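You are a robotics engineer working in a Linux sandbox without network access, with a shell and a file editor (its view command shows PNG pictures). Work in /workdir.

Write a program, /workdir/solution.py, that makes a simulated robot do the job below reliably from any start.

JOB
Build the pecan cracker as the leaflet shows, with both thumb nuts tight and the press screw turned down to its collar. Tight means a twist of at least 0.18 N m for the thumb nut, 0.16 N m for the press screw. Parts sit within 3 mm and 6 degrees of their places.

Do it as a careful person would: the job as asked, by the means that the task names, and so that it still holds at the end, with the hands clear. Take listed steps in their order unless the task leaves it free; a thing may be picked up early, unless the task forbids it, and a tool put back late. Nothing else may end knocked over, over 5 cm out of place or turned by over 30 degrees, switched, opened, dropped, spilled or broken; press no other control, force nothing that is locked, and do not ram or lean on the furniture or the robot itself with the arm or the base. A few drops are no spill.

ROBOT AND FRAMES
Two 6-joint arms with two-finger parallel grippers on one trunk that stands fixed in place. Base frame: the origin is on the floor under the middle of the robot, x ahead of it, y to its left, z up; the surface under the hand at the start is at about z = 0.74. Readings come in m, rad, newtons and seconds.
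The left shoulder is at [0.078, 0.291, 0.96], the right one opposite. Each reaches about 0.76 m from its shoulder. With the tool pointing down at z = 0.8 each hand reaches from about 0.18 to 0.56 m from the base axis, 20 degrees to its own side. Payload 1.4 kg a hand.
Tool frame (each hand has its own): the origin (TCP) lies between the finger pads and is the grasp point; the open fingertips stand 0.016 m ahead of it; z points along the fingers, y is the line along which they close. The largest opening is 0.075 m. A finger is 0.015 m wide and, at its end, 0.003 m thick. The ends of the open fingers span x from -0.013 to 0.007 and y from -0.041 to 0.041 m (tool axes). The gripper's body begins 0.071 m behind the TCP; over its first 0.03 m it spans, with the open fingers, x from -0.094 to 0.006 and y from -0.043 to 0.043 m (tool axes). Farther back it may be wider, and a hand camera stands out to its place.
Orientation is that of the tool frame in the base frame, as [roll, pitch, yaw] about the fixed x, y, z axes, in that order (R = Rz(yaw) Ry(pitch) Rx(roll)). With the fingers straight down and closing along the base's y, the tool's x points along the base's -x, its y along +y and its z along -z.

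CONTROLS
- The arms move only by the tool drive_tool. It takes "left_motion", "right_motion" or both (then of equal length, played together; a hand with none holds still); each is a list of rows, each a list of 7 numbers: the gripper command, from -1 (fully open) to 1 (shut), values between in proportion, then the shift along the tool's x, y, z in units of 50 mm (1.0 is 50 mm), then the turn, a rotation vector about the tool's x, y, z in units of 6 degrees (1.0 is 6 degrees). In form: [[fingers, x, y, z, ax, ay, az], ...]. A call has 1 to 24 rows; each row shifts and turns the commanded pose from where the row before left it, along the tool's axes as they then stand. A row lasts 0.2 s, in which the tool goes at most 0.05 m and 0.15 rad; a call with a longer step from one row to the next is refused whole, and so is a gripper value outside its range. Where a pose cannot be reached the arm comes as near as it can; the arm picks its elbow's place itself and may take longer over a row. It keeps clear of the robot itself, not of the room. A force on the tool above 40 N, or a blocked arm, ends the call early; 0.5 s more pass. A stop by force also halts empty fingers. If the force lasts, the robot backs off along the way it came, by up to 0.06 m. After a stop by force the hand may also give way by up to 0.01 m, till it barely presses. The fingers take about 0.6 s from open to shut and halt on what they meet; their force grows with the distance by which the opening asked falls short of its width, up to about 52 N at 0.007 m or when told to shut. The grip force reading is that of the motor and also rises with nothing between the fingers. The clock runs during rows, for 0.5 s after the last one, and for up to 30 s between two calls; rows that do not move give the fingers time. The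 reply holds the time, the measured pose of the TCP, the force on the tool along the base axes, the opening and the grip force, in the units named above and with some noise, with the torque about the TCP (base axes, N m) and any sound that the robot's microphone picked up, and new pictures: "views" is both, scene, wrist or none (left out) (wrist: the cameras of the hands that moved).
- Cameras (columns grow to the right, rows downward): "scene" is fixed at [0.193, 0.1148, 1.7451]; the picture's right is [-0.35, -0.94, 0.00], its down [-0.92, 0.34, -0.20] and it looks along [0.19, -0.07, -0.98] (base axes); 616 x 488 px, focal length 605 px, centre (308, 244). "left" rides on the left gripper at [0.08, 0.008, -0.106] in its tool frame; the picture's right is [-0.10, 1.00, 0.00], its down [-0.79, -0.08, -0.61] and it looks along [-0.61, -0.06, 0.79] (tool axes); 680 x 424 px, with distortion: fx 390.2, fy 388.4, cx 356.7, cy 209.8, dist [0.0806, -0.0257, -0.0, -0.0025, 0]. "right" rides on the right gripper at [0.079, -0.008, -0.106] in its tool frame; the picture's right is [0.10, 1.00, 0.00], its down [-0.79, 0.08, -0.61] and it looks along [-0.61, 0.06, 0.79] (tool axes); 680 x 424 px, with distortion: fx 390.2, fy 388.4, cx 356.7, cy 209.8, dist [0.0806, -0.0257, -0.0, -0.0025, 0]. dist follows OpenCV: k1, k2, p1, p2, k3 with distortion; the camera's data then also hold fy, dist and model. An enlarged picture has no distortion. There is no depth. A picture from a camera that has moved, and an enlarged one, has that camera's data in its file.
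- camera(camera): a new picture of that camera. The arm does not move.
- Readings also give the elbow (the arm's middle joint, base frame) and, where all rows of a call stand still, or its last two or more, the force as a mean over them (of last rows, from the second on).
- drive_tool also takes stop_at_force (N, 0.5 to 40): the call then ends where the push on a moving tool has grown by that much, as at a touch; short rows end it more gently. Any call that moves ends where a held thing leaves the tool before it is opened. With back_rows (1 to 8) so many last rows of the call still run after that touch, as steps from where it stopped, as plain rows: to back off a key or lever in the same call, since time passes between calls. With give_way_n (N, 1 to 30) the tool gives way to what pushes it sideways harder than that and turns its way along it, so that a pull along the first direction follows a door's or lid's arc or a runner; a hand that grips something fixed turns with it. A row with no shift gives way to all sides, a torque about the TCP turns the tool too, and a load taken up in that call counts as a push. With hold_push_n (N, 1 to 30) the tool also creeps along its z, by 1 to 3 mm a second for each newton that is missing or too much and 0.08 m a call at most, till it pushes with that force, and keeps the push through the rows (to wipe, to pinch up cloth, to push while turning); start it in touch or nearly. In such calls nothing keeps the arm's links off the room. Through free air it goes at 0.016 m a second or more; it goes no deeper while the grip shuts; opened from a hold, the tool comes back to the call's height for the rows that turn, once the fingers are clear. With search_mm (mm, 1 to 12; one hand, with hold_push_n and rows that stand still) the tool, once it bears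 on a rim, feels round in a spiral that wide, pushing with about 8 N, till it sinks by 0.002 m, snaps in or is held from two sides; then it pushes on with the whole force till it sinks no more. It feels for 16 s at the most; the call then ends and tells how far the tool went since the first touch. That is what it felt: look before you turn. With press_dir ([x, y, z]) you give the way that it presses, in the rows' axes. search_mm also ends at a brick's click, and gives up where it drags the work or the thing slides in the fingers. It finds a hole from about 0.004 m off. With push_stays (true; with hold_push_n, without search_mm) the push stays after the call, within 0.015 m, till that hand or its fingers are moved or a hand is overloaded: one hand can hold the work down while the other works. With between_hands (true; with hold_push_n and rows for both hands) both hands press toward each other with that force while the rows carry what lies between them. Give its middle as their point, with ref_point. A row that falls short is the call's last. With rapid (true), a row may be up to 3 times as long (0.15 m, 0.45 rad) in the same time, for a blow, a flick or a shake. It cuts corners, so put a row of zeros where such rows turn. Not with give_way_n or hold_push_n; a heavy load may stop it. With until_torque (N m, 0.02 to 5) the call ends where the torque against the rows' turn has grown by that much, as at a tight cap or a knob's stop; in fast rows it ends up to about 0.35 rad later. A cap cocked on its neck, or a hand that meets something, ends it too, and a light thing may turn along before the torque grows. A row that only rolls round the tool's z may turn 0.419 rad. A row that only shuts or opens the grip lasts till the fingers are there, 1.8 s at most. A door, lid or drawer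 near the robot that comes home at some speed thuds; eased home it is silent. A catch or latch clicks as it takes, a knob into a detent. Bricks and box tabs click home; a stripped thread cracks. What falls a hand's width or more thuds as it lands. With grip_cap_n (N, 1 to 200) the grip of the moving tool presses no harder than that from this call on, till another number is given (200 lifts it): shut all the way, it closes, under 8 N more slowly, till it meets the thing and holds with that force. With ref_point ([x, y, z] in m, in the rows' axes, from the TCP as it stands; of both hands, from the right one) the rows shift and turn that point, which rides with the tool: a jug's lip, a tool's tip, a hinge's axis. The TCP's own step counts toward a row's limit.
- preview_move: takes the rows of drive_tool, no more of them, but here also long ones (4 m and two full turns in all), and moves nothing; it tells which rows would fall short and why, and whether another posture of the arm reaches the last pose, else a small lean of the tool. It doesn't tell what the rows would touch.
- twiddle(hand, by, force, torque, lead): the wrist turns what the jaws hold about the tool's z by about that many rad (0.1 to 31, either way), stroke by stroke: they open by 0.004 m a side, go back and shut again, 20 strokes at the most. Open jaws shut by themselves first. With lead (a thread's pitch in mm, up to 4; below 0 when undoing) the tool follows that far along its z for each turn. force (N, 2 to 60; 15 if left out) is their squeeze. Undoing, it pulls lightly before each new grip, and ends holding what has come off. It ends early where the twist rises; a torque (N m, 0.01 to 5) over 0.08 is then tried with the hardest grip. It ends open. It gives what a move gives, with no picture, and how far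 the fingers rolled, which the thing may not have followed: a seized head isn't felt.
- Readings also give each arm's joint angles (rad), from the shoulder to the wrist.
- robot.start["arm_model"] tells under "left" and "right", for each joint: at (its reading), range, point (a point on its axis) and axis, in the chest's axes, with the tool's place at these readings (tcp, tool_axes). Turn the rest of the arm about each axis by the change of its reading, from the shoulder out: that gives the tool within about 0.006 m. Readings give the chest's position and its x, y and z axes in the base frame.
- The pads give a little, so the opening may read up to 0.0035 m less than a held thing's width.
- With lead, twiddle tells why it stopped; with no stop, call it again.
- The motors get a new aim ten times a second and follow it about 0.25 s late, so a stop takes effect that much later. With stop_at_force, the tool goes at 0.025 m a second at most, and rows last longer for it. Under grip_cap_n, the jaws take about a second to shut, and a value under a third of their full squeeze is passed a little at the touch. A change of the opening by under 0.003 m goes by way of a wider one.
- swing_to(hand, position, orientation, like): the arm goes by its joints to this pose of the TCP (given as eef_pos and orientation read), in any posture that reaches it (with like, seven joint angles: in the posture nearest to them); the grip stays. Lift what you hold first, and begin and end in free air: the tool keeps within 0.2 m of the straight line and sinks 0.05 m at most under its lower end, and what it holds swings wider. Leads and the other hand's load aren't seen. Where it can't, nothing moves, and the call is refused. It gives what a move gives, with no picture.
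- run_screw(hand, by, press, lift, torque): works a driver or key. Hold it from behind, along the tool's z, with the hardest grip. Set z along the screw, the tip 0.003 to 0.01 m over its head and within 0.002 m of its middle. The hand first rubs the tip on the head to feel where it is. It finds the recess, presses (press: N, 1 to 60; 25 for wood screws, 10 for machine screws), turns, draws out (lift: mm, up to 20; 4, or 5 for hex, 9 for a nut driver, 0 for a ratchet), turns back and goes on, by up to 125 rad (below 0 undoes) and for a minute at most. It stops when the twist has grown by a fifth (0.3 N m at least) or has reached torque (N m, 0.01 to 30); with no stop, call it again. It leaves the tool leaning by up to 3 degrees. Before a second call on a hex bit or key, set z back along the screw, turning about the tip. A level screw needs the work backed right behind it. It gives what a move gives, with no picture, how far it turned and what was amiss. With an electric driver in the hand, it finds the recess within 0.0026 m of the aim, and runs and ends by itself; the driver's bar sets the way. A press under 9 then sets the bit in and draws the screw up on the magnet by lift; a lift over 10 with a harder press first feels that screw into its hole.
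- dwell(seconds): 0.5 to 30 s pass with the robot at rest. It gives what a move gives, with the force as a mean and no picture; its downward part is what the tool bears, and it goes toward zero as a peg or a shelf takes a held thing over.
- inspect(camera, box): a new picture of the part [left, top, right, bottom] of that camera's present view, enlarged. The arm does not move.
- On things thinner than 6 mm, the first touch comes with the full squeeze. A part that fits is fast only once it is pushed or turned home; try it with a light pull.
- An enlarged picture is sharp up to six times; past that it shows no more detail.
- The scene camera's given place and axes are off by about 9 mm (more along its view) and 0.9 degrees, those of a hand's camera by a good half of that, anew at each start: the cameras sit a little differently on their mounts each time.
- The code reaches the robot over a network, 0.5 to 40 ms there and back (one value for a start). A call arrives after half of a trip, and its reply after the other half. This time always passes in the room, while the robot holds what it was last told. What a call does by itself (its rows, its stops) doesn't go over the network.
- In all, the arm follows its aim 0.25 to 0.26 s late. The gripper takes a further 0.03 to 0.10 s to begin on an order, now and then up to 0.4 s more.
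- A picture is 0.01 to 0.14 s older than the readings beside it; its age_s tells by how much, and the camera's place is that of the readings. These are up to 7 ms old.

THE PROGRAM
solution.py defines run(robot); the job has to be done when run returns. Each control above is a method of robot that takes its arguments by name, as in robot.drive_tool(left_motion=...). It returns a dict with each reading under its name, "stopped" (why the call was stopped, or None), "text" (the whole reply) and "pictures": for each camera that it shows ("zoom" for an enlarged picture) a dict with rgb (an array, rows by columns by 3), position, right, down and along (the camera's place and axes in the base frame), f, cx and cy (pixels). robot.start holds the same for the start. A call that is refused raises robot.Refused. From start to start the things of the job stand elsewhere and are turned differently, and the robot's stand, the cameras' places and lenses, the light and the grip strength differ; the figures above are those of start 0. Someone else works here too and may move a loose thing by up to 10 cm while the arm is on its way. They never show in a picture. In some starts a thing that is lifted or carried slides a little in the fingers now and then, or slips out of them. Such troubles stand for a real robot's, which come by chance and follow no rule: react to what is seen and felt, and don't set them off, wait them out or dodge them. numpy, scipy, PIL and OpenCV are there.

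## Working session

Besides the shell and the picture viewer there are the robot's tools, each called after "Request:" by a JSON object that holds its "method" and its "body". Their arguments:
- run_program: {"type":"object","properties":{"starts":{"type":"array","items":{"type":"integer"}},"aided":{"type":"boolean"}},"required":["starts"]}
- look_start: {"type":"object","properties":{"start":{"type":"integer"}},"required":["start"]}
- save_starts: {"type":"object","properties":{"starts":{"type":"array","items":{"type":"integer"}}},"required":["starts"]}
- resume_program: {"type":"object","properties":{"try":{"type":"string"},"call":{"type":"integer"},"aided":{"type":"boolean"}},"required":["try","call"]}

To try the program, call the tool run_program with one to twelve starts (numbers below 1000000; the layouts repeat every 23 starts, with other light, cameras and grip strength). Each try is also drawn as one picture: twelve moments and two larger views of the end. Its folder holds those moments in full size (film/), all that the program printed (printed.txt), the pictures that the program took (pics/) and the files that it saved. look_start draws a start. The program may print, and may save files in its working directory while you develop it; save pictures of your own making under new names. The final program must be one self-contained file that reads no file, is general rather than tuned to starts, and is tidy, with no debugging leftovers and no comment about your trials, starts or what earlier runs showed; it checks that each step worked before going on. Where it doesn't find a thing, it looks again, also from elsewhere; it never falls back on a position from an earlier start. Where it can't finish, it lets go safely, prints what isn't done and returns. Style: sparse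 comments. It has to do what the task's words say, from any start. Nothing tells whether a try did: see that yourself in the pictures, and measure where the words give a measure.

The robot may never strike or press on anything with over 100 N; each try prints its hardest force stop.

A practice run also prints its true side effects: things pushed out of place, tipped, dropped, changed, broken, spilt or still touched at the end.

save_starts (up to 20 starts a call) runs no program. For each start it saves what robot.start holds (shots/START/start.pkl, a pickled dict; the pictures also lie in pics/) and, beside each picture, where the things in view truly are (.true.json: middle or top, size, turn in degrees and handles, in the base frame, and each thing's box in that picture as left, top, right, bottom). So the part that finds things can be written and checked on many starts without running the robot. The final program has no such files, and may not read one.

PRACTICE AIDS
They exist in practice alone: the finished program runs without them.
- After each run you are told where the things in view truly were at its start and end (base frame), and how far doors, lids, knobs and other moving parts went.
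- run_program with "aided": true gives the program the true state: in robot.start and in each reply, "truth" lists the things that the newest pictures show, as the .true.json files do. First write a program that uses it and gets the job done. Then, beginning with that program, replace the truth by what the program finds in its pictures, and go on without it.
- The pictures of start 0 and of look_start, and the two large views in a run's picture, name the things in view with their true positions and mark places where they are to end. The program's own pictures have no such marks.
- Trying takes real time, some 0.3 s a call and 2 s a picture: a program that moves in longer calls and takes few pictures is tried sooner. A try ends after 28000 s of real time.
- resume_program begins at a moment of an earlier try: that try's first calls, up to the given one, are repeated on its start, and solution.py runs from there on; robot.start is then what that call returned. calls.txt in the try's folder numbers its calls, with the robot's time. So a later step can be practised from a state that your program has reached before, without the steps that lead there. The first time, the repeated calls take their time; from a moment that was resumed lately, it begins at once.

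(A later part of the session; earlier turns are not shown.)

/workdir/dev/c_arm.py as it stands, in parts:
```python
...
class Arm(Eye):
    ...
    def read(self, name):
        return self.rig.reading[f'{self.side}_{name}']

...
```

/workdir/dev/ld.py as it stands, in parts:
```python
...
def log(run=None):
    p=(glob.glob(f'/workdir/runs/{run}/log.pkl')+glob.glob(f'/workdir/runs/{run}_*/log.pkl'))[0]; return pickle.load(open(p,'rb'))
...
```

```bash
cd /workdir/dev; cat x_dev.py; cat ld.py ex.py st.py; sed -n 286,306p e_job.py
```

```text
# ---- development helpers
import pickle, time, copy, glob, traceback, functools
np.set_printoptions(precision=2, suppress=True, linewidth=250)
LOG, EXAM, OFFSET, DEPTH, TRUTH, JOB = [], [], [0], [0], {}, [None]
TR = open('trace.txt', 'w')
def ncall(): return len(LOG) + OFFSET[0]
def note(*a): print(f'{ncall():4d}' + ' ' * DEPTH[0], *a, file=TR, flush=True)
def mm(v):
    v = np.asarray(v); return np.r_[v[:3] * 1e3, np.degrees(v[3:])]
def lag(arm):
    q = arm.chain.ik(arm.aim); return np.degrees(q - arm.q) if q is not None else None
_call = Rig.call
T0, LIMIT = time.time(), [4500, 9999]
class Abort(BaseException): pass
def _logged(self, name, **kw):
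    if time.time() - T0 > LIMIT[0] or ncall() >= LIMIT[1]: raise Abort()
    try: reply = _call(self, name, **kw)
    except self.robot.Refused as e: note('REFUSED', name, e); raise
    LOG.append(dict(name=name, kw=kw, r={k: v for k, v in self.reading.items() if k not in ('pictures', 'arm_model')}, x=self.belief.x.copy(),
                    arms={s: dict(q=a.q.copy(), aim=a.aim.copy(), cam=a.camera(), pose=a.pose(), hold=a.hold) for s, a in self.arms.items()}))
    if reply.get('stopped'): note('STOPPED', name, reply['stopped'])
    elif name != 'preview_move' and 'out of reach' in reply['text']: note('REACH', name, [l for l in reply['text'].split('\n') if 'out of reach' in l])
    snd = [l for l in reply['text'].split('\n') if 'sound' in l or 'heard' in l]
    if snd: note('SOUND', snd)
    return reply
Rig.call = _logged
_vinit = View.__init__
def _vi(self, p): _vinit(self, p); self.call = ncall()
View.__init__ = _vi
def nearest(job, p, z=False):
    ts = [t for t in job.rig.reading.get('truth', []) if 'centre' in t and 'pecan' != t['name']]
    return min(ts, key=lambda t: norm((np.array(t['centre']) - p)[:3 if z else 2]), default=None)
def versus(job, shape, T):
    c = apply(T, shape.height / 2 * UP); t = nearest(job, c, True)
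    return '' if t is None else f"| {t['name']} err {(c - t['centre']) * 1e3} tilt {t['tilt']} yaw {np.degrees(wrap(yaw_of(T) - rad(t['yaw'] + 30 * (shape is Screw)), getattr(shape, 'period', 0) or 1e-9)):.1f}"
def show(a):
    if isinstance(a, Eye): return a.side
    if isinstance(a, type): return a.__name__
    if isinstance(a, Thing): return f'{a.shape.__name__}{a.pose[:3, 3] * 1e3}'
    if isinstance(a, Grip): return f'Grip({a.cost:.1f} {a.arm.side} p{np.degrees(a.pitch):.0f} take{np.degrees(a.take):.0f} put{np.degrees(a.put):.0f} sw{np.degrees(a.sweep):.0f})'
    if isinstance(a, np.ndarray) and a.shape == (4, 4): return f'T{np.round(a[:3, 3] * 1e3)}'
    if isinstance(a, (list, tuple)): return ','.join(show(x) for x in a)
    if isinstance(a, (float, np.floating)): return f'{a:.3f}'
    if isinstance(a, (bool, np.bool_, int, type(None))): return str(a)
    return '.'
def wrapm(cls, name, before=True, after=None):
    f = getattr(cls, name)
    def g(self, *a, **k):
        if before: note(name, *map(show, a))
        DEPTH[0] += 1
        try: r = f(self, *a, **k)
        except Trouble as e:
            if not getattr(e, 'told', 0): note('TROUBLE', e); e.told = 1
            raise
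        finally: DEPTH[0] -= 1
        if after: after(self, r, *a, **k)
        return r
    setattr(cls, name, g)
FITS = []
_match = match
def match(view, shape, M, *a, **k):
    fit = _match(view, shape, M, *a, **k); FITS.append((view, shape, fit)); return fit
REF = []
_refine = refine
def refine(zoom, rough):
    r = _refine(zoom, rough); REF.append((zoom, rough, r)); return r
def _exam(job, r, eye, view, guesses, spans, spread=None):
    guess = guesses[0][1]; shapes = [g[0] for g in guesses]; guesses = [(s.__name__, T) for s, T in guesses]
    if REF:
        z, rough, (shape, fit) = REF.pop(); T = eye.camera() @ fit.M
        note('exam', eye.side, ' '.join(f'{s.__name__}:{f.score:.2f}/{f.seen}' for s, f in rough + [(shape, fit)]), 'OK' if r else 'NO', T[:3, 3] * 1e3, *(('ax', T[:3, 2], len(guesses)) if len(guesses) > 9 else ('d', mm(gap(T, guess)))), versus(job, shape, T))
        EXAM.append(dict(view=view.call, zoom=z.call, side=eye.side, shapes=[s.__name__ for s in shapes], shape=shape.__name__, cam=eye.camera(), guess=guess, guesses=guesses, spans=spans, spread=spread, M=fit.M, score=fit.score,
                     blockers=[(s.__name__ if isinstance(s, type) else eye.width, p) for s, p in view.blockers], truth=nearest(job, apply(T, shape.height / 2 * UP), True), ok=bool(r)))
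    else: note('exam', eye.side, shapes[0].__name__, 'nothing', f'{max(f.merit() for v, s, f in FITS):.2f}', guess[:3, 3] * 1e3)
    FITS.clear()
wrapm(Scout, 'examine', False, _exam)
def _sight(job, r, eye, view=None):
    f = max((x[2] for x in FITS if x[1] is Base), key=Fit.evidence); n = len(FITS); FITS.clear(); b = job.belief
    note('sight', eye.side, f'{f.score:.2f}/{f.seen}', r, f'n{n}', mm(untwist(inv(f.prior) @ f.M)), versus(job, Base, b.base()) if DEPTH[0] < 3 or not r else '')
wrapm(Scout, 'sight', False, _sight)
for n in ('survey', 'calibrate', 'overlook'): wrapm(Scout, n)
for n in ('fetch', 'pick', 'set_aside', 'insert', 'start_thread', 'tighten', 'mount', 'recover', 'confirm', 'let_go', 'check_seat', 'draw_near'): wrapm(Job, n)
wrapm(Job, 'inspect', False, lambda j, r, arm, part: note('inspect', 'model', part.pose[:3, 3] * 1e3, 'seen', None if r is None else mm(untwist(r))))
wrapm(Job, 'pull_tight', False, lambda j, r, arm, tool, start: note('pull', r, [e['r'][arm.side + '_torque'][2] for e in itertools.takewhile(lambda e: 'grip_cap_n' not in e['kw'], LOG[::-1])][::-1]))
for n in ('carrying', 'turning', 'righting'): wrapm(Planner, n, False, lambda p, r, *a: note('plan', show(r)))
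wrapm(Planner, 'hauling', False, lambda p, r: note('plan', show(r), r and r[2] * 1e3))
wrapm(Planner, 'place_aside', False, lambda p, r, a: note('place', show(r), f'tilt {np.degrees(tilt_of(r)):.0f}'))
def state(arm):
    job = JOB[0]; T = arm.pose() @ (arm.hold if arm.holds else np.eye(4))
    return f"{mm(untwist(inv(job.belief.base()) @ T))[:5 if arm.holds else 3]} h{np.degrees(heading_of(arm.pose())):.0f} lag {lag(arm)} F {arm.read('contact_force')} T {arm.read('torque')} w {arm.width * 1e3:.1f}/{arm.read('gripper_force')}"
wrapm(Arm, 'settle', False, lambda a, r, goal, point=(0, 0, 0), *x, **k: note('settle', f'{r:.1f}', mm(gap(a.pose() @ shift(*point), goal @ shift(*point)))))
wrapm(Arm, 'learn_fingers', False, lambda a, r, v: note('fingers', r, len(v), mm(a.belief.part(a.side, 0)), np.degrees(a.belief.part(a.side, 1))))
for n in ('sink', 'feel_way_in'): wrapm(Arm, n, False, lambda a, r, *x, n=n, **k: note(n, state(a)))
def _traced(a, r, poses, press=0, **k):
    if np.any(press) or k or (a.holds and a.pose()[2, 3] < .88 and norm(a.pose()[:2, 3] - a.belief.base()[:2, 3]) < .08): note('trace', len(poses), r, state(a))
wrapm(Arm, 'trace', False, _traced)
wrapm(Arm, 'fingers', False, lambda a, r, w, f=200: w or note('shut', f, a.width, a.read('gripper_force')))

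class _P(pickle.Pickler):
    def persistent_id(self, o):
        if isinstance(o, type) and globals().get(o.__name__) is o and o.__module__ == Job.__module__: return o.__name__
        if o is JOB[0].rig.robot: return 'robot'
        if isinstance(o, dict) and 'rgb' in o: return 'none'
def keep(job):
    _P(open(f'state_{ncall()}.pkl', 'wb')).dump(job); note('KEPT', ncall())
def restore(robot, run, call):
    class U(pickle.Unpickler):
        def persistent_load(self, i): return robot if i == 'robot' else None if i == 'none' else globals()[i]
    OFFSET[0] = call
    job = JOB[0] = U(open(glob.glob(f'/workdir/runs/{run}*/state_{call}.pkl')[0], 'rb')).load()
    job.room.__dict__.setdefault('upset', job.room.__dict__.pop('strays', set()))
    return job
for n in ('fetch', 'insert', 'tighten'):
    def k(self, *a, f=getattr(Job, n)):
        keep(self); return f(self, *a)
    setattr(Job, n, k)
_build = Job.build
wrapm(Job, 'mount', False, lambda j, r, *a: [note('lags', x.side, np.degrees(x.lag).ravel()) for x in j.arms])
def _b(self):
    JOB[0] = self; t = time.process_time()
    try: _build(self)
    except Abort: print('ABORTED'); note('ABORTED')
    except Exception: note(traceback.format_exc()); raise
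    finally:
        note('END', self.rig.reading['clock'], 'cpu', time.process_time() - t); pickle.dump(dict(log=LOG, exam=EXAM), open('log.pkl', 'wb'))
Job.build = _b
for n in ('a_math','b_view','c_arm','d_plan','e_job','dbg'): exec(open('/workdir/dev/'+n+'.py').read())
from plot import *
def mm(v):
    v = np.asarray(v); return np.r_[v[:3] * 1e3, np.degrees(v[3:])]
def log(run=None):
    p=(glob.glob(f'/workdir/runs/{run}/log.pkl')+glob.glob(f'/workdir/runs/{run}_*/log.pkl'))[0]; return pickle.load(open(p,'rb'))
START=pickle.load(open('/workdir/shots/0/start.pkl','rb'))
CH={s:Chain(START['arm_model'][s],shift(0,0,.96)) for s in ('left','right')}
np.set_printoptions(precision=2, suppress=True, linewidth=200)
exec(open('/workdir/dev/ld.py').read())
import json,sys
def picture(run,call):
    d=glob.glob(f'/workdir/runs/{run}')+glob.glob(f'/workdir/runs/{run}_*'); d=d[0]
    cs=[int(l.split()[0]) for l in open(d+'/calls.txt') if l.split()[-1] in('camera','inspect')]
    fs=sorted((p for p in glob.glob(d+'/pics/*.png') if '/000_' not in p),key=lambda p:int(p.split('/')[-1].split('_')[0])); f=fs[cs.index(call)-len(cs)]
    j=json.load(open(f[:-4]+'.json')); j['rgb']=cv2.imread(f)[...,::-1]; return j
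def load_exam(run,e):
    vs=[View(picture(run,e[k])) for k in('view','zoom')]
    for v in vs: v.blockers=[(globals()[s] if isinstance(s,str) else Fingers(s),p) for s,p in e['blockers']]
    return vs
def show(run,calls,out='/tmp/m.png',sc=1):
    E=log(run)['exam']; ims=[]
    for c in calls:
        e=[e for e in E if e['zoom']==c][0]; v,z=load_exam(run,e); 
        f=Fit(z,e['M'],[(globals()[e['shape']],np.eye(4))],[1e-6]*6,(3,)); ims.append(overlay(z,f))
    h=min(i.shape[0] for i in ims); cv2.imwrite(out,cv2.resize(np.hstack([i[:h] for i in ims]),None,fx=sc,fy=sc))
if __name__=='__main__' and len(sys.argv)>2: show(sys.argv[1],[int(a) for a in sys.argv[2:]])
exec(open('/workdir/dev/ex.py').read().split("if __name__")[0])
class FakeRobot:
    class Refused(Exception): pass
    def preview_move(self,**k): return dict(text='every row is in reach')
def state(run,call):
    class U(pickle.Unpickler):
        def persistent_load(self,i): return FakeRobot() if i=='robot' else None if i=='none' else globals()[i]
        def find_class(self,m,n): return globals()[n] if n in globals() and not m.startswith('numpy') and m!='builtins' else super().find_class(m,n)
    j=U(open(glob.glob(f'/workdir/runs/{run}*/state_{call}.pkl')[0],'rb')).load(); j.make_way=lambda a:None
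    return j
def sh(g): return 'NONE' if g is None else f'{g.cost:4.1f} {g.arm.side[0]} p{np.degrees(g.pitch):.0f} {np.degrees(g.take):.0f}>{np.degrees(g.put):.0f}/{np.degrees(g.sweep):.0f}'
            moves += bool(thing and thing.stands)
            if moves > 1:
                break
            if thing:
                self.pick(thing, self.planner.righting(thing))
        raise Lost(f'no grip on the {shape.name} leads to its place')

    def pick(self, thing, grip):
        arm, shape = grip.arm, thing.shape

        def tool(up):
            flats = wrap(grip.take - yaw_of(thing.pose), shape.period) if shape is Screw and thing.stands else 0
            return shift(z=up) @ grip_pose(shape, thing.pose, grip.take - flats, grip.pitch)

        def hidden(T):
            return self.room.hides(arm, T, thing.middle, thing)

        def look(span):
            seen = self.identify(arm, arm.view(self.room.around(arm, thing)), [shape], thing.pose, span)
            if seen:
                thing.pose = seen.pose
```

View /workdir/runs/045_start21/film.png

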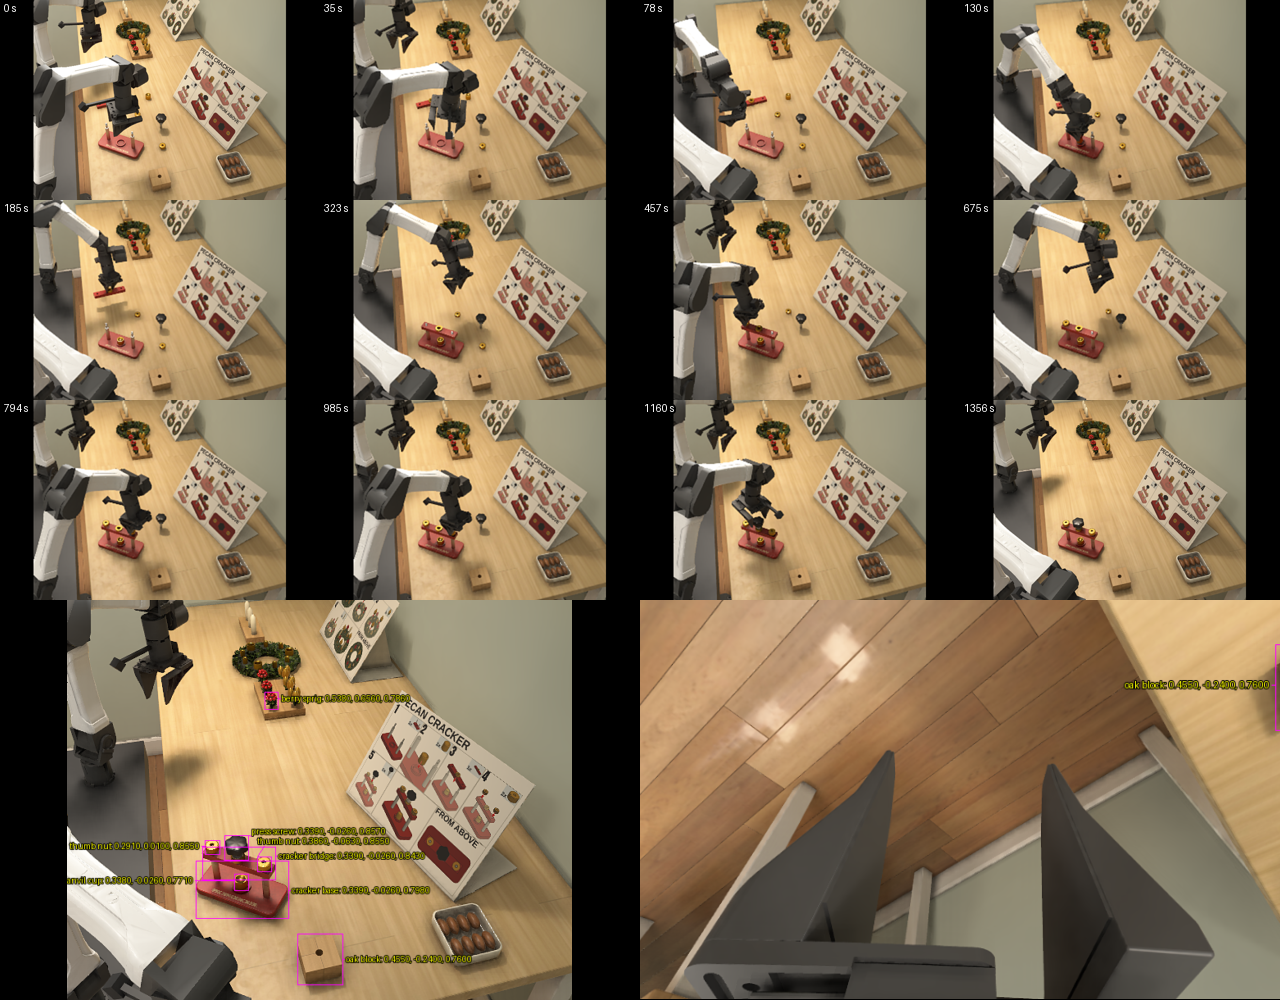

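```bash
cd /workdir/dev; cat a_math.py; sed -n 1,220p b_view.py
```

```text
"""Builds the pecan cracker: anvil cup, bridge, two thumb nuts, press screw."""
import contextlib
import functools
import itertools
import math
from dataclasses import dataclass

import cv2
import numpy as np
from scipy.spatial.transform import Rotation

rad = np.radians
norm = np.linalg.norm
UP = np.array([0.0, 0.0, 1.0])
DOWN = np.diag([-1.0, 1.0, -1.0])


class Trouble(Exception):
    """A step did not come out as it should."""
    WEIGHT = 1


class Lost(Trouble):
    """A long search came to nothing."""
    WEIGHT = 3


# ---------------------------------------------------------------- rigid motions

def rot(v):
    x, y, z = v
    a = math.sqrt(x * x + y * y + z * z)
    K = np.array([[0, -z, y], [z, 0, -x], [-y, x, 0.0]])
    if a < 1e-9:
        return np.eye(3) + K
    return np.eye(3) + math.sin(a) / a * K + (1 - math.cos(a)) / a ** 2 * K @ K


def rotvec(R):
    return Rotation.from_matrix(R).as_rotvec()


def rz(a):
    return rot([0, 0, a])


def rigid(R=np.eye(3), p=(0, 0, 0)):
    T = np.eye(4)
    T[:3, :3], T[:3, 3] = R, p
    return T


def shift(x=0.0, y=0.0, z=0.0):
    return rigid(p=(x, y, z))


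def inv(T):
    return rigid(T[:3, :3].T, -T[:3, :3].T @ T[:3, 3])


def apply(T, X):
    return np.asarray(X, float) @ T[:3, :3].T + T[:3, 3]


def twist(x):
    return rigid(rot(x[3:]), x[:3])


def untwist(T):
    return np.r_[T[:3, 3], rotvec(T[:3, :3])]


def gap(A, B):
    """Shift and turn that lead from pose B to pose A, in the room's axes."""
    return np.r_[A[:3, 3] - B[:3, 3], rotvec(A[:3, :3] @ B[:3, :3].T)]


def wrap(a, period=2 * np.pi):
    return (a + period / 2) % period - period / 2


def yaw_of(T):
    return math.atan2(T[1, 0], T[0, 0])


def tilt_of(T):
    return math.acos(np.clip(T[2, 2], -1, 1))


def upright(T):
    return rigid(rz(yaw_of(T)), T[:3, 3])


def heading_of(tool):
    return math.atan2(-tool[1, 0], -tool[0, 0])


def spun(T, pivot, by):
    """T turned about the upright line through a point."""
    return rigid(rz(by), pivot - rz(by) @ pivot) @ T


def hand_axes(heading, pitch=0.0, side=0.0):
    """Fingers down, the camera facing `heading`; pitch swings the fingers that way."""
    return rz(heading) @ rot([0, -pitch, 0]) @ rot([side, 0, 0]) @ DOWN


class Chain:
    """Kinematics of one arm, from the model that the robot gives."""
    JOINTS = [0, 1, 3, 4, 5, 6]
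    SQUARE = np.array([0, 0, np.pi / 2, 0, np.pi / 2, 0])

    def __init__(self, model, chest):
        pick = self.JOINTS
        self.at = np.array(model['at'])[pick]
        self.limits = np.array(model['range'])[pick]
        self.points = apply(chest, np.array(model['point'])[pick])
        axes = np.array(model['axis'])[pick] @ chest[:3, :3].T
        self.axes = axes / norm(axes, axis=1, keepdims=True)
        u, _, v = np.linalg.svd(np.array(model['tool_axes']).T)
        self.tool = chest @ rigid(u @ v, model['tcp'])
        self.square = tool, axes, points = self.frames(self.SQUARE)
        self.wrist = apply(inv(tool), points[5] + axes[5] * (axes[5] @ (points[4] - points[5])))

    def frames(self, q):
        R, t = np.eye(3), np.zeros(3)
        axes, points = np.empty((6, 3)), np.empty((6, 3))
        for i in range(6):
            axes[i], points[i] = R @ self.axes[i], R @ self.points[i] + t
            R = R @ rot(self.axes[i] * (q[i] - self.at[i]))
            t = points[i] - R @ self.points[i]
        return rigid(R, t) @ self.tool, axes, points

    def fk(self, q):
        return self.frames(q)[0]

    def jacobian(self, q, point=None):
        T, axes, points = self.frames(q)
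        return np.vstack([np.cross(axes, (T[:3, 3] if point is None else point) - points).T, axes.T])

    def ik(self, T, margin=0.0):
        """The elbow-up joint angles for a tool pose, or None."""
        tool, axes, points = self.square
        foot = points[0]
        wrist = apply(T, self.wrist) - foot
        bearing = math.atan2(wrist[1], wrist[0])
        R = rz(-bearing) @ T[:3, :3] @ tool[:3, :3].T
        pitch, side, spin = math.atan2(-R[2, 0], R[0, 0]), math.asin(np.clip(R[1, 0], -1, 1)), math.atan2(-R[1, 2], R[1, 1])
        shoulder, elbow, knuckle, middle = (complex(p[0] - foot[0], p[2] - foot[2])
                                            for p in (*points[1:4], apply(tool, self.wrist)))
        upper, fore = elbow - shoulder, knuckle - elbow
        span = complex(norm(wrist[:2]), wrist[2]) - (middle - knuckle) * np.exp(-1j * pitch) - shoulder
        bend = (abs(span) ** 2 + abs(upper) ** 2 - abs(fore) ** 2) / (2 * abs(span) * abs(upper))
        if abs(bend) > 0.998:
            return None
        first = span / abs(span) * abs(upper) * np.exp(1j * math.acos(bend))
        a, b = -np.angle(first / upper), -np.angle((span - first) / fore)
        turns = [bearing * axes[0, 2], a, b - a, wrap(pitch - b), side * axes[4, 2], spin * axes[5, 0]]
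        q = self.SQUARE + turns
        inside = (q > self.limits[:, 0] + margin) & (q < self.limits[:, 1] - margin)
        return q if inside.all() else None


# ---------------------------------------------------------------- pictures

RED, WARM, YELLOW, LIGHT, ANY = range(5)


def tints(rgb):
    """Three hues that do not change in shadow, and the brightness."""
    r, g, b = rgb[..., 0], rgb[..., 1], rgb[..., 2]
    total = r + g + b + 15
    return np.stack([(r - g) / total, (r - b) / total, (g - b) / total, 0.25 * np.log(total)], -1)


def disc(n):
    return cv2.getStructuringElement(cv2.MORPH_ELLIPSE, (n, n))


def grow(mask, n):
    return cv2.dilate(mask.astype(np.uint8), disc(n)) > 0


def closed(mask, n):
    return ~grow(~grow(mask, n), n)


def opened(mask, n):
    return grow(~grow(~mask, n), n)


class View:
    """One picture with its lens; `stated` is the camera's pose as the robot reads it."""

    def __init__(self, picture):
        self.img = picture['rgb'].astype(np.float32)
        self.h, self.w = self.img.shape[:2]
        self.f = np.array([picture['f'], picture.get('fy', picture['f'])])
        self.c = np.array([picture['cx'], picture['cy']]) - 0.5
        self.dist = np.array(picture.get('dist', np.zeros(5)), float)
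        u, _, v = np.linalg.svd(np.array([picture['right'], picture['down'], picture['along']]).T)
        self.stated = rigid(u @ v, picture['position'])
        self.blockers = []

    def project(self, X):
        X = np.asarray(X, float)
        z = np.maximum(X[..., 2], 1e-3)
        x, y = X[..., 0] / z, X[..., 1] / z
        k1, k2, p1, p2, _ = self.dist
        r = np.minimum(x * x + y * y, 1.8)
        k = 1 + k1 * r + k2 * r * r
        return np.stack([x * k + 2 * p1 * x * y + p2 * (r + 2 * x * x),
                         y * k + p1 * (r + 2 * y * y) + 2 * p2 * x * y], -1) * self.f + self.c

    def rays(self, uv):
        uv = np.asarray(uv, float)
        X = np.concatenate([(uv - self.c) / self.f, np.ones(uv.shape[:-1] + (1,))], -1)
        for _ in range(6):
            X[..., :2] += (uv - self.project(X)) / self.f
        return X

    def inside(self, uv, border=3):
        return np.all((uv >= border) & (uv <= np.array([self.w, self.h]) - 1 - border), -1)

    def grid(self, corner=(0, 0), size=None, step=1):
        w, h = (self.w, self.h) if size is None else size
        return np.stack(np.meshgrid(np.arange(0, w, step), np.arange(0, h, step)), -1) + corner

    def hidden(self, grid, pad, depth=1.0):
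        """The pixels of a grid that are covered by blockers nearer than a depth."""
        coarse = grid[::4, ::4] + 1.5
        X, mask = depth * self.rays(coarse).reshape(-1, 3), np.zeros(coarse.shape[:2], np.uint8)
        for shape, pose in self.blockers:
            for solid in shape.solids:
                mask |= crosses(apply(inv(pose), X), inv(pose)[:3, 3], solid, pad).reshape(mask.shape)
        return cv2.resize(mask, grid.shape[1::-1], interpolation=cv2.INTER_NEAREST) > 0

    def sample(self, uv, img=None):
        uv = uv.astype(np.float32)
        return cv2.remap(self.img if img is None else img, uv[..., 0], uv[..., 1],
                         cv2.INTER_LINEAR, borderMode=cv2.BORDER_REPLICATE)


# ---------------------------------------------------------------- shapes of the parts

def arc(centre, r, n, start=0.0, end=2 * np.pi):
    a = start + (end - start) * (np.arange(n) + 0.5) / n
    out = np.c_[np.cos(a), np.sin(a), np.zeros(n)]
    return np.asarray(centre) + np.reshape(r, (-1, 1)) * out, out


def segment(a, b, n):
    return np.asarray(a) + np.outer((np.arange(n) + 0.5) / n, np.subtract(b, a))


class Outline:
    """Points on the edges that a shape shows to an eye, with the colour step to expect outward."""

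    def __init__(self, eye, fine):
        self.eye, self.fine, self.rows = eye, fine, []

    def add(self, X, out, along, kind, sign, weight=1.0, side=0):
        X = np.asarray(X, float)
        out = np.broadcast_to(out, X.shape)
        facing = np.sum((self.eye - X) * out, 1) - 0.005
        rows = np.c_[X, out, np.broadcast_to(along, X.shape), np.tile([kind, sign, weight], (len(X), 1))]
        self.rows.append(rows[side * facing >= 0])

    def level(self, X, out, kind, sign, weight=1.0, side=0):
        """A level edge; `side` keeps only its near (1) or its far half (-1), as it is for an eye above it."""
        self.add(X, out, np.cross(UP, out), kind, sign, weight, side * np.sign(self.eye[2] - X[:, 2]))

    def ring(self, centre, r, n, *how, **more):
        self.level(*arc(centre, r, n), *how, **more)

    def lobed(self, r, swell, lobes, ends, n, *how):
        """The silhouette of an upright prism with a wavy rim; its two ends have a height and a rounding."""
        a = 2 * np.pi * (np.arange(n) + 0.5) / n
        r, slope = r + swell * np.cos(lobes * a), -lobes * swell * np.sin(lobes * a)
        X, radial = arc(np.zeros(3), r, n)
        out = radial * r[:, None] - np.cross(UP, radial) * slope[:, None]
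        out /= norm(out, axis=1, keepdims=True)
        for (z, rounding), end in zip(ends, (-1, 1)):
            sight = (self.eye - X - z * UP) / norm(self.eye - X - z * UP, axis=1, keepdims=True)
            facing, side = np.sum(sight * out, 1), -end * np.sign(self.eye[2] - z)
            clear = (side * facing > -0.03) & (side * np.sum(sight * radial, 1) > -0.03)
            tangent = np.arctan2(np.abs(facing), np.abs(sight[:, 2]))[:, None]
            rim = X + z * UP + rounding * (radial * (np.cos(tangent) - 1) - end * UP * (1 - np.sin(tangent)))
            self.level(rim[clear], out[clear], *how)
        if norm(self.eye[:2]) > abs(self.eye[2]):
            (z0, a), (z1, b) = ends
            across = (X - self.eye) @ np.cross(UP, self.eye) / ((X - self.eye)[:, :2] @ self.eye[:2])
            for k in (across.argmin(), across.argmax()):
                self.add(segment(X[k] + (z0 + a) * UP, X[k] + (z1 - b) * UP, n // 8), radial[k], UP, *how)

    def flanks(self, centre, r, z0, z1, n, *how):
        d = self.eye[:2] - centre[:2]
        if norm(d) > 2 * r:
            for s in (-1, 1):
                out = rz(math.atan2(d[1], d[0]) + s * math.acos(r / norm(d)))[:, 0]
                foot = np.r_[centre[:2], 0] + r * out
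                self.add(segment(foot + z0 * UP, foot + z1 * UP, n), out, UP, *how)

    def rectangle(self, a, b, corner, z, n, *how, **more):
        for s in (-1, 1):
            self.level(segment([corner - a, s * b, z], [a - corner, s * b, z], n), [0, s, 0], *how, **more)
            self.level(segment([s * a, corner - b, z], [s * a, b - corner, z], max(6, int(n * b / a))),
                       [s, 0, 0], *how, **more)
        for k, (sx, sy) in enumerate([(1, 1), (-1, 1), (-1, -1), (1, -1)] if corner else []):
            self.level(*arc([sx * (a - corner), sy * (b - corner), z], corner, 6, k * np.pi / 2, (k + 1) * np.pi / 2),
                       *how, **more)


def box(a, b, z0, z1, x=0.0):
    return np.array([[1, 0, 0, x + a], [-1, 0, 0, a - x], [0, 1, 0, b], [0, -1, 0, b], [0, 0, 1, z1], [0, 0, -1, -z0]]), None


def can(r, z0, z1, x=0.0):
    return np.array([[0, 0, 1, z1], [0, 0, -1, -z0]]), (x, r)


def crosses(X, eye, solid, pad):
    """Which lines from X to the eye pass through a solid: half spaces, and for a can an upright tube."""
    planes, tube = solid
    d = eye - X
    rate = d @ planes[:, :3].T
    t = (planes[:, 3] + pad - X @ planes[:, :3].T) / np.where(np.abs(rate) < 1e-9, 1e-9, rate)
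    t0, t1 = np.where(rate <= -1e-9, t, 0).max(1).clip(0), np.where(rate > -1e-9, t, 1).min(1).clip(None, 1)
    if tube is None:
        return t1 > t0
    o = X[:, :2] - [tube[0], 0]
    t = np.clip(-np.sum(o * d[:, :2], 1) / (np.sum(d[:, :2] ** 2, 1) + 1e-12), t0, t1)
    return (t1 > t0) & (norm(o + t[:, None] * d[:, :2], axis=1) < tube[1] + pad)


def distance(X, solid):
    """About how far points lie outside a solid."""
    planes, tube = solid
    out = X @ planes[:, :3].T - planes[:, 3]
    if tube is not None:
        out = np.c_[out, np.hypot(X[:, 0] - tube[0], X[:, 1]) - tube[1]]
    return norm(out.clip(0), axis=1) + out.max(1).clip(None, 0)


@functools.lru_cache(None)
def corners(shape):
    points = []
    for planes, tube in shape.solids:
        for z in (planes[-2, 3], -planes[-1, 3]):
            points += (list(arc([tube[0], 0, z], tube[1], 16)[0]) if tube else
                       list(itertools.product(np.linspace(planes[0, 3], -planes[1, 3], 7), planes[2:4, 3] * [1, -1], [z])))
    return np.array(points)


def lowest(shape, pose):
    return apply(pose, corners(shape))[:, 2].min()


def highest(shape, pose):
    return apply(pose, corners(shape))[:, 2].max()


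def waist(shape, pose):
    return apply(pose, shape.WAIST * UP)


def resting(shape, R, spot):
    """The pose with axes R in which a part rests on a level, with its waist over a spot."""
    T = rigid(R, spot - R @ UP * shape.WAIST)
    return shift(z=spot[2] - lowest(shape, T)) @ T


class Fingers:
    """The gripper as its own camera sees it, in the tool's frame."""
    END = 0.016

    def __init__(self, width):
        self.solids = [box(0.05, 0.046, -0.1, -0.059, -0.043)]
        for s in (-1, 1):
            plate = [[1, 0, 0, 0.0065], [0, -s, 0, -width / 2],
                     [0, 0.95 * s, 0.3, 0.95 * width / 2 + 0.0085], [0, 0, -1, 0.06]]
            self.solids += [(np.array(plate + [[0, 0, 1, self.END], [-0.69, 0, 0.72, 0.0165]]), None),
```

```bash
cd /workdir/runs; grep -n "feel_way_in" */trace.txt | grep -v "^0[0-2]" | cut -c1-200 | tail -40; cd ../dev; cat > t61.py <<'E'
exec(open('ld.py').read())
L=log('045_start21')['log']
for i in (169,170,171,194,195,218,219,220):
    e=L[i-1]; print(i,e['name'],{k:v for k,v in e['kw'].items() if 'motion' not in k}); print('   ',[l for l in e['r']['text'].split('\n') if not l.startswith(('right','chest'))])
E
python3 t61.py
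```

```text
030_start1/trace.txt:159: 195   feel_way_in [ 0.03  0.51 90.6  -0.52 -0.43] h10 lag [-0.07 -0.27 -0.27 -0.01 -0.11  0.  ] F [0.7, -0.3, -0.4] T [-0.08, 0.01, 0.01] w 28.2/59.3
030_start6/trace.txt:463: 683   feel_way_in [ 2.15  0.61 90.06 -0.98 -1.4 ] h25 lag [-0.03 -0.29 -0.1  -0.27 -0.    0.08] F [-1.1, 0.1, 1.1] T [-0.25, -0.34, -0.02] w 45.8/58.4
032_start10/trace.txt:130: 156   feel_way_in [ 1.3  -0.6  89.5  -0.37 -2.83] h-66 lag [-0.07 -0.13 -0.31 -0.14  0.01 -0.09] F [-0.7, -0.2, -0.1] T [-0.03, 0.0, -0.07] w 27.6/52.7
032_start8/trace.txt:130: 169   feel_way_in [ 0.72 -0.82 89.94  0.04 -0.07] h-10 lag [ 0.03 -0.29 -0.14 -0.13  0.02  0.05] F [-3.5, 1.1, 0.3] T [-0.08, -0.11, 0.04] w 27.6/49.8
036_start0/trace.txt:464:1216   feel_way_in [-2.52 -7.01 49.89 -0.77  1.89] h27 lag [-0.04 -0.54 -0.13 -0.17  0.1   0.05] F [0.8, -0.6, -0.8] T [-0.01, 0.01, -0.03] w 46.1/52.1
036_start0/trace.txt:522:1291   feel_way_in [-2.12 -6.71 50.11 -0.66 -2.  ] h26 lag [-0.05 -0.5  -0.1  -0.15  0.14  0.15] F [2.5, -1.6, -0.5] T [0.02, 0.02, 0.0] w 45.4/51.8
037_start25/trace.txt:105: 148   feel_way_in [ 0.93 -0.01 90.21 -1.41  0.89] h-77 lag [ 0.09 -0.37 -0.1  -0.11  0.04  0.02] F [-1.0, -0.3, 0.2] T [0.02, -0.22, -0.01] w 28.2/58.8
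037_start26/trace.txt:135: 164   feel_way_in [ 0.57  2.18 90.17 -2.75 -4.05] h28 lag [-0.08 -0.2  -0.33  0.06 -0.36  0.11] F [-0.5, 0.5, 0.0] T [0.03, -0.07, -0.06] w 27.6/51.5
037_start26/trace.txt:419: 628   feel_way_in [ 1.16  0.74 90.6   0.35 -0.26] h111 lag [ 0.   -0.32 -0.07 -0.28 -0.1  -0.  ] F [-2.1, -1.4, -0.9] T [0.11, -0.03, 0.02] w 45.9/53.0
037_start32/trace.txt:344: 505   feel_way_in [ 56.42   0.4  111.03   0.03   3.18] h118 lag [ 0.05 -0.3  -0.05 -0.27  0.19 -0.08] F [-2.0, -1.1, -0.7] T [-0.12, 0.03, 0.07] w 26.8/59.3
037_start34/trace.txt:130: 181   feel_way_in [-0.89  2.65 90.55 -1.61  3.43] h99 lag [ 0.05 -0.33 -0.12 -0.04 -0.05  0.05] F [0.2, 0.2, -0.6] T [-0.02, -0.2, 0.01] w 28.2/53.2
038_start26/trace.txt:109: 139   feel_way_in [ 0.3   0.11 90.6   1.32 -0.36] h26 lag [-0.05 -0.19 -0.22 -0.    0.01 -0.02] F [0.9, -1.6, 0.9] T [-0.17, -0.09, -0.02] w 27.5/51.5
038_start32/trace.txt:113: 148   feel_way_in [-0.49  0.17 90.54  0.45 -0.19] h76 lag [ 0.04 -0.31 -0.17 -0.12 -0.    0.05] F [-0.2, 0.2, -0.8] T [-0.03, 0.01, -0.01] w 28.0/60.1
041_start14/trace.txt:132: 174   feel_way_in [-1.01 -3.15 90.73 -0.75  0.86] h-109 lag [ 0.08 -0.4  -0.01 -0.24 -0.03 -0.07] F [-1.3, 0.4, -0.5] T [-0.15, -0.16, 0.01] w 28.3/50.7
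042_start14/trace.txt:120: 162   feel_way_in [-0.01 -1.32 90.59 -0.65  0.17] h-100 lag [-0.04 -0.21 -0.18 -0.13 -0.05  0.05] F [-1.2, 0.8, -0.5] T [-0.09, -0.17, 0.0] w 27.4/51.3
042_start14/trace.txt:255: 388   feel_way_in [ 58.74  -1.63 114.91   3.15   3.14] h120 lag [-0.11 -0.24 -0.26 -0.02  0.06  0.09] F [-1.2, -0.2, 0.7] T [0.0, -0.06, 0.03] w 26.8/51.5
043_start17/trace.txt:74:  99   feel_way_in [ 3.57  0.43 16.1   3.15 -3.82] h9 lag [ 0.14 -0.55  0.13 -0.21  0.04  0.1 ] F [0.0, 0.0, 0.9] T [0.01, -0.07, 0.01] w 26.7/53.7
043_start18/trace.txt:154: 190   feel_way_in [-0.74  0.1  90.76  0.54  0.24] h-61 lag [-0.05 -0.41 -0.03 -0.14 -0.01 -0.01] F [-0.7, 0.0, -1.2] T [0.05, -0.11, -0.03] w 28.3/60.3
045_start20/trace.txt:126: 193    feel_way_in [ 0.11 -0.47 91.07  0.31  0.06] h17 lag [-0.02 -0.31  0.03 -0.14  0.02  0.11] F [4.3, -1.9, 0.9] T [-0.05, -0.04, 0.0] w 27.5/54.1
045_start21/trace.txt:80: 120    feel_way_in [ 4.03 -1.01 15.24  0.01 -1.04] h-39 lag [-0.02 -0.32 -0.08 -0.1  -0.08 -0.02] F [-1.1, -0.4, -0.8] T [0.03, -0.03, -0.01] w 27.2/55.1
045_start21/trace.txt:116: 172    feel_way_in [ -0.24  -1.18 106.23  -0.18  -0.98] h-113 lag [ 0.1  -0.29 -0.11 -0.17  0.03 -0.03] F [0.6, 0.0, -0.4] T [0.06, 0.03, 0.01] w 27.5/55.3
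045_start21/trace.txt:136: 196    feel_way_in [ -0.2   -0.35 106.45  -0.4   -1.18] h-113 lag [-0.01 -0.39 -0.15 -0.11  0.11 -0.03] F [-0.3, 0.5, 0.8] T [0.17, 0.11, 0.01] w 27.5/54.6
045_start21/trace.txt:157: 221    feel_way_in [-0.1  -0.51 91.09  0.03  0.84] h-113 lag [ 0.08 -0.47 -0.23  0.01  0.05 -0.04] F [-0.7, 0.2, -1.0] T [-0.06, -0.07, -0.01] w 27.5/54.4
045_start22/trace.txt:108: 169    feel_way_in [-0.19 -0.74 90.45 -0.44 -1.47] h-85 lag [ 0.11 -0.26 -0.13 -0.11  0.   -0.07] F [-0.8, -0.7, 0.0] T [0.06, 0.08, -0.02] w 28.2/57.0
045_start40/trace.txt:156: 234    feel_way_in [-0.41 -1.24 90.73 -0.14 -0.49] h-67 lag [-0.02 -0.32 -0.1  -0.19 -0.06  0.03] F [2.6, -1.3, 0.5] T [-0.01, -0.13, 0.03] w 27.8/55.5
169 drive_tool {}
    ['clock: 205.9', 'left_eef_pos: [0.3389, -0.0171, 0.8804]', 'left_orientation: [-3.091, 0.304, 1.238]', 'left_contact_force: [3.3, -3.0, 16.1]', 'left_torque: [0.38, 0.22, -0.16]', 'left_gripper_width: 0.0275', 'left_gripper_force: 54.8', 'left_joint angles: [0.824, 0.611, 0.0, 1.401, 1.028, 1.281, -1.073]', 'left_elbow: [0.1766, 0.1765, 1.1767]', "left joints allow a turn about the tool's z of: [0.873, -3.316]"]
170 swing_to {'hand': 'left', 'position': [0.3399728942435161, -0.01817944009047545, 0.88380383913854], 'like': [0.824, 0.611, 0.0, 1.401, 1.028, 1.281, -1.073], 'orientation': [-3.100389048859534, 0.3082182886541047, 1.2347804696686786]}
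    ['clock: 206.7', 'left_eef_pos: [0.3389, -0.0177, 0.8819]', 'left_orientation: [-3.093, 0.305, 1.236]', 'left_contact_force: [0.5, -0.2, 1.4]', 'left_torque: [-0.09, -0.18, -0.06]', 'left_gripper_width: 0.0275', 'left_gripper_force: 54.9', 'left_joint angles: [0.826, 0.609, 0.0, 1.4, 1.03, 1.279, -1.073]', 'left_elbow: [0.1775, 0.1724, 1.1794]']
171 drive_tool {'hold_push_n': 10, 'search_mm': 3, 'press_dir': [0.26064082074861356, -0.006998200147603818, 0.9654104763022743]}
    ['clock: 224.2', 'left_eef_pos: [0.3379, -0.0188, 0.8811]', 'left_orientation: [-3.105, 0.307, 1.239]', 'left_contact_force: [-2.6, 2.5, 5.9]', 'left_mean force: [0.77, 0.29, 8.02]', 'left_torque: [0.22, 0.24, 0.03]', 'left_gripper_width: 0.0275', 'left_gripper_force: 55.0', 'left_joint angles: [0.829, 0.599, 0.0, 1.421, 1.007, 1.285, -1.061]', 'left_elbow: [0.1714, 0.1766, 1.1803]', "left joints allow a turn about the tool's z of: [0.873, -3.316]", 'the left tool went since the first touch: [-0.0001, 0.0, 0.0001]']
194 swing_to {'hand': 'left', 'position': [0.3395935281382897, -0.018957443132341725, 0.88425783932526], 'like': [0.824, 0.595, 0.0, 1.429, 1.0, 1.274, -1.068], 'orientation': [-3.11435723722919, 0.3213458850397255, 1.233643696088502]}
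    ['clock: 246.0', 'left_eef_pos: [0.3382, -0.0178, 0.8819]', 'left_orientation: [-3.103, 0.32, 1.238]', 'left_contact_force: [-1.8, 1.0, 0.2]', 'left_torque: [0.06, 0.02, -0.05]', 'left_gripper_width: 0.0275', 'left_gripper_force: 55.2', 'left_joint angles: [0.822, 0.592, 0.0, 1.428, 1.004, 1.271, -1.07]', 'left_elbow: [0.1742, 0.178, 1.1785]']
195 drive_tool {'hold_push_n': 10, 'search_mm': 3, 'press_dir': [0.27434502198582905, -0.017546718967965506, 0.9614712276324522]}
    ['clock: 263.7', 'left_eef_pos: [0.3394, -0.0167, 0.8814]', 'left_orientation: [-3.117, 0.326, 1.241]', 'left_contact_force: [-0.1, -0.9, 7.6]', 'left_mean force: [1.29, -0.57, 8.1]', 'left_torque: [0.33, 0.33, -0.11]', 'left_gripper_width: 0.0275', 'left_gripper_force: 55.6', 'left_joint angles: [0.819, 0.576, 0.0, 1.454, 0.976, 1.272, -1.065]', 'left_elbow: [0.1724, 0.1795, 1.1814]', "left joints allow a turn about the tool's z of: [0.873, -3.316]", 'the left tool went since the first touch: [-0.0003, 0.0, 0.0005]']
218 drive_tool {}
    ['clock: 286.2', 'left_eef_pos: [0.3392, -0.0164, 0.8806]', 'left_orientation: [-3.098, 0.33, 1.243]', 'left_contact_force: [3.3, -2.5, 15.0]', 'left_torque: [0.43, 0.3, -0.19]', 'left_gripper_width: 0.0275', 'left_gripper_force: 54.6', 'left_joint angles: [0.815, 0.592, 0.0, 1.435, 0.997, 1.258, -1.073]', 'left_elbow: [0.1721, 0.1772, 1.1794]', "left joints allow a turn about the tool's z of: [0.873, -3.316]"]
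219 swing_to {'hand': 'left', 'position': [0.340720089915906, -0.01766078409423702, 0.885146425482761], 'like': [0.815, 0.592, 0.0, 1.435, 0.997, 1.258, -1.073], 'orientation': [-3.1107909807121166, 0.3353467899063445, 1.2387188522123536]}
    ['clock: 287.0', 'left_eef_pos: [0.3389, -0.017, 0.882]', 'left_orientation: [-3.102, 0.332, 1.239]', 'left_contact_force: [-2.6, 1.3, -0.7]', 'left_torque: [-0.01, -0.1, 0.0]', 'left_gripper_width: 0.0275', 'left_gripper_force: 54.8', 'left_joint angles: [0.815, 0.588, 0.0, 1.433, 0.998, 1.258, -1.073]', 'left_elbow: [0.1719, 0.1804, 1.1798]']
220 drive_tool {'hold_push_n': 10, 'search_mm': 3, 'press_dir': [0.2847347940755148, -0.01617480958971135, 0.9584698600256097]}
    ['clock: 305.7', 'left_eef_pos: [0.3385, -0.0187, 0.866]', 'left_orientation: [-3.084, 0.326, 1.253]', 'left_contact_force: [-0.3, -0.8, 0.6]', 'left_mean force: [0.37, 0.56, 7.56]', 'left_torque: [-0.16, -0.21, -0.03]', 'left_gripper_width: 0.0275', 'left_gripper_force: 55.5', 'left_joint angles: [0.817, 0.621, 0.0, 1.443, 0.967, 1.257, -1.063]', 'left_elbow: [0.1779, 0.1743, 1.1746]', "left joints allow a turn about the tool's z of: [0.873, -3.316]", 'the left tool went since the first touch: [0.0003, -0.001, -0.0161]', 'stopped in row 4 (left hand): it sank and bears again, or is held from two sides; the commanded pose is now the measured one']
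```

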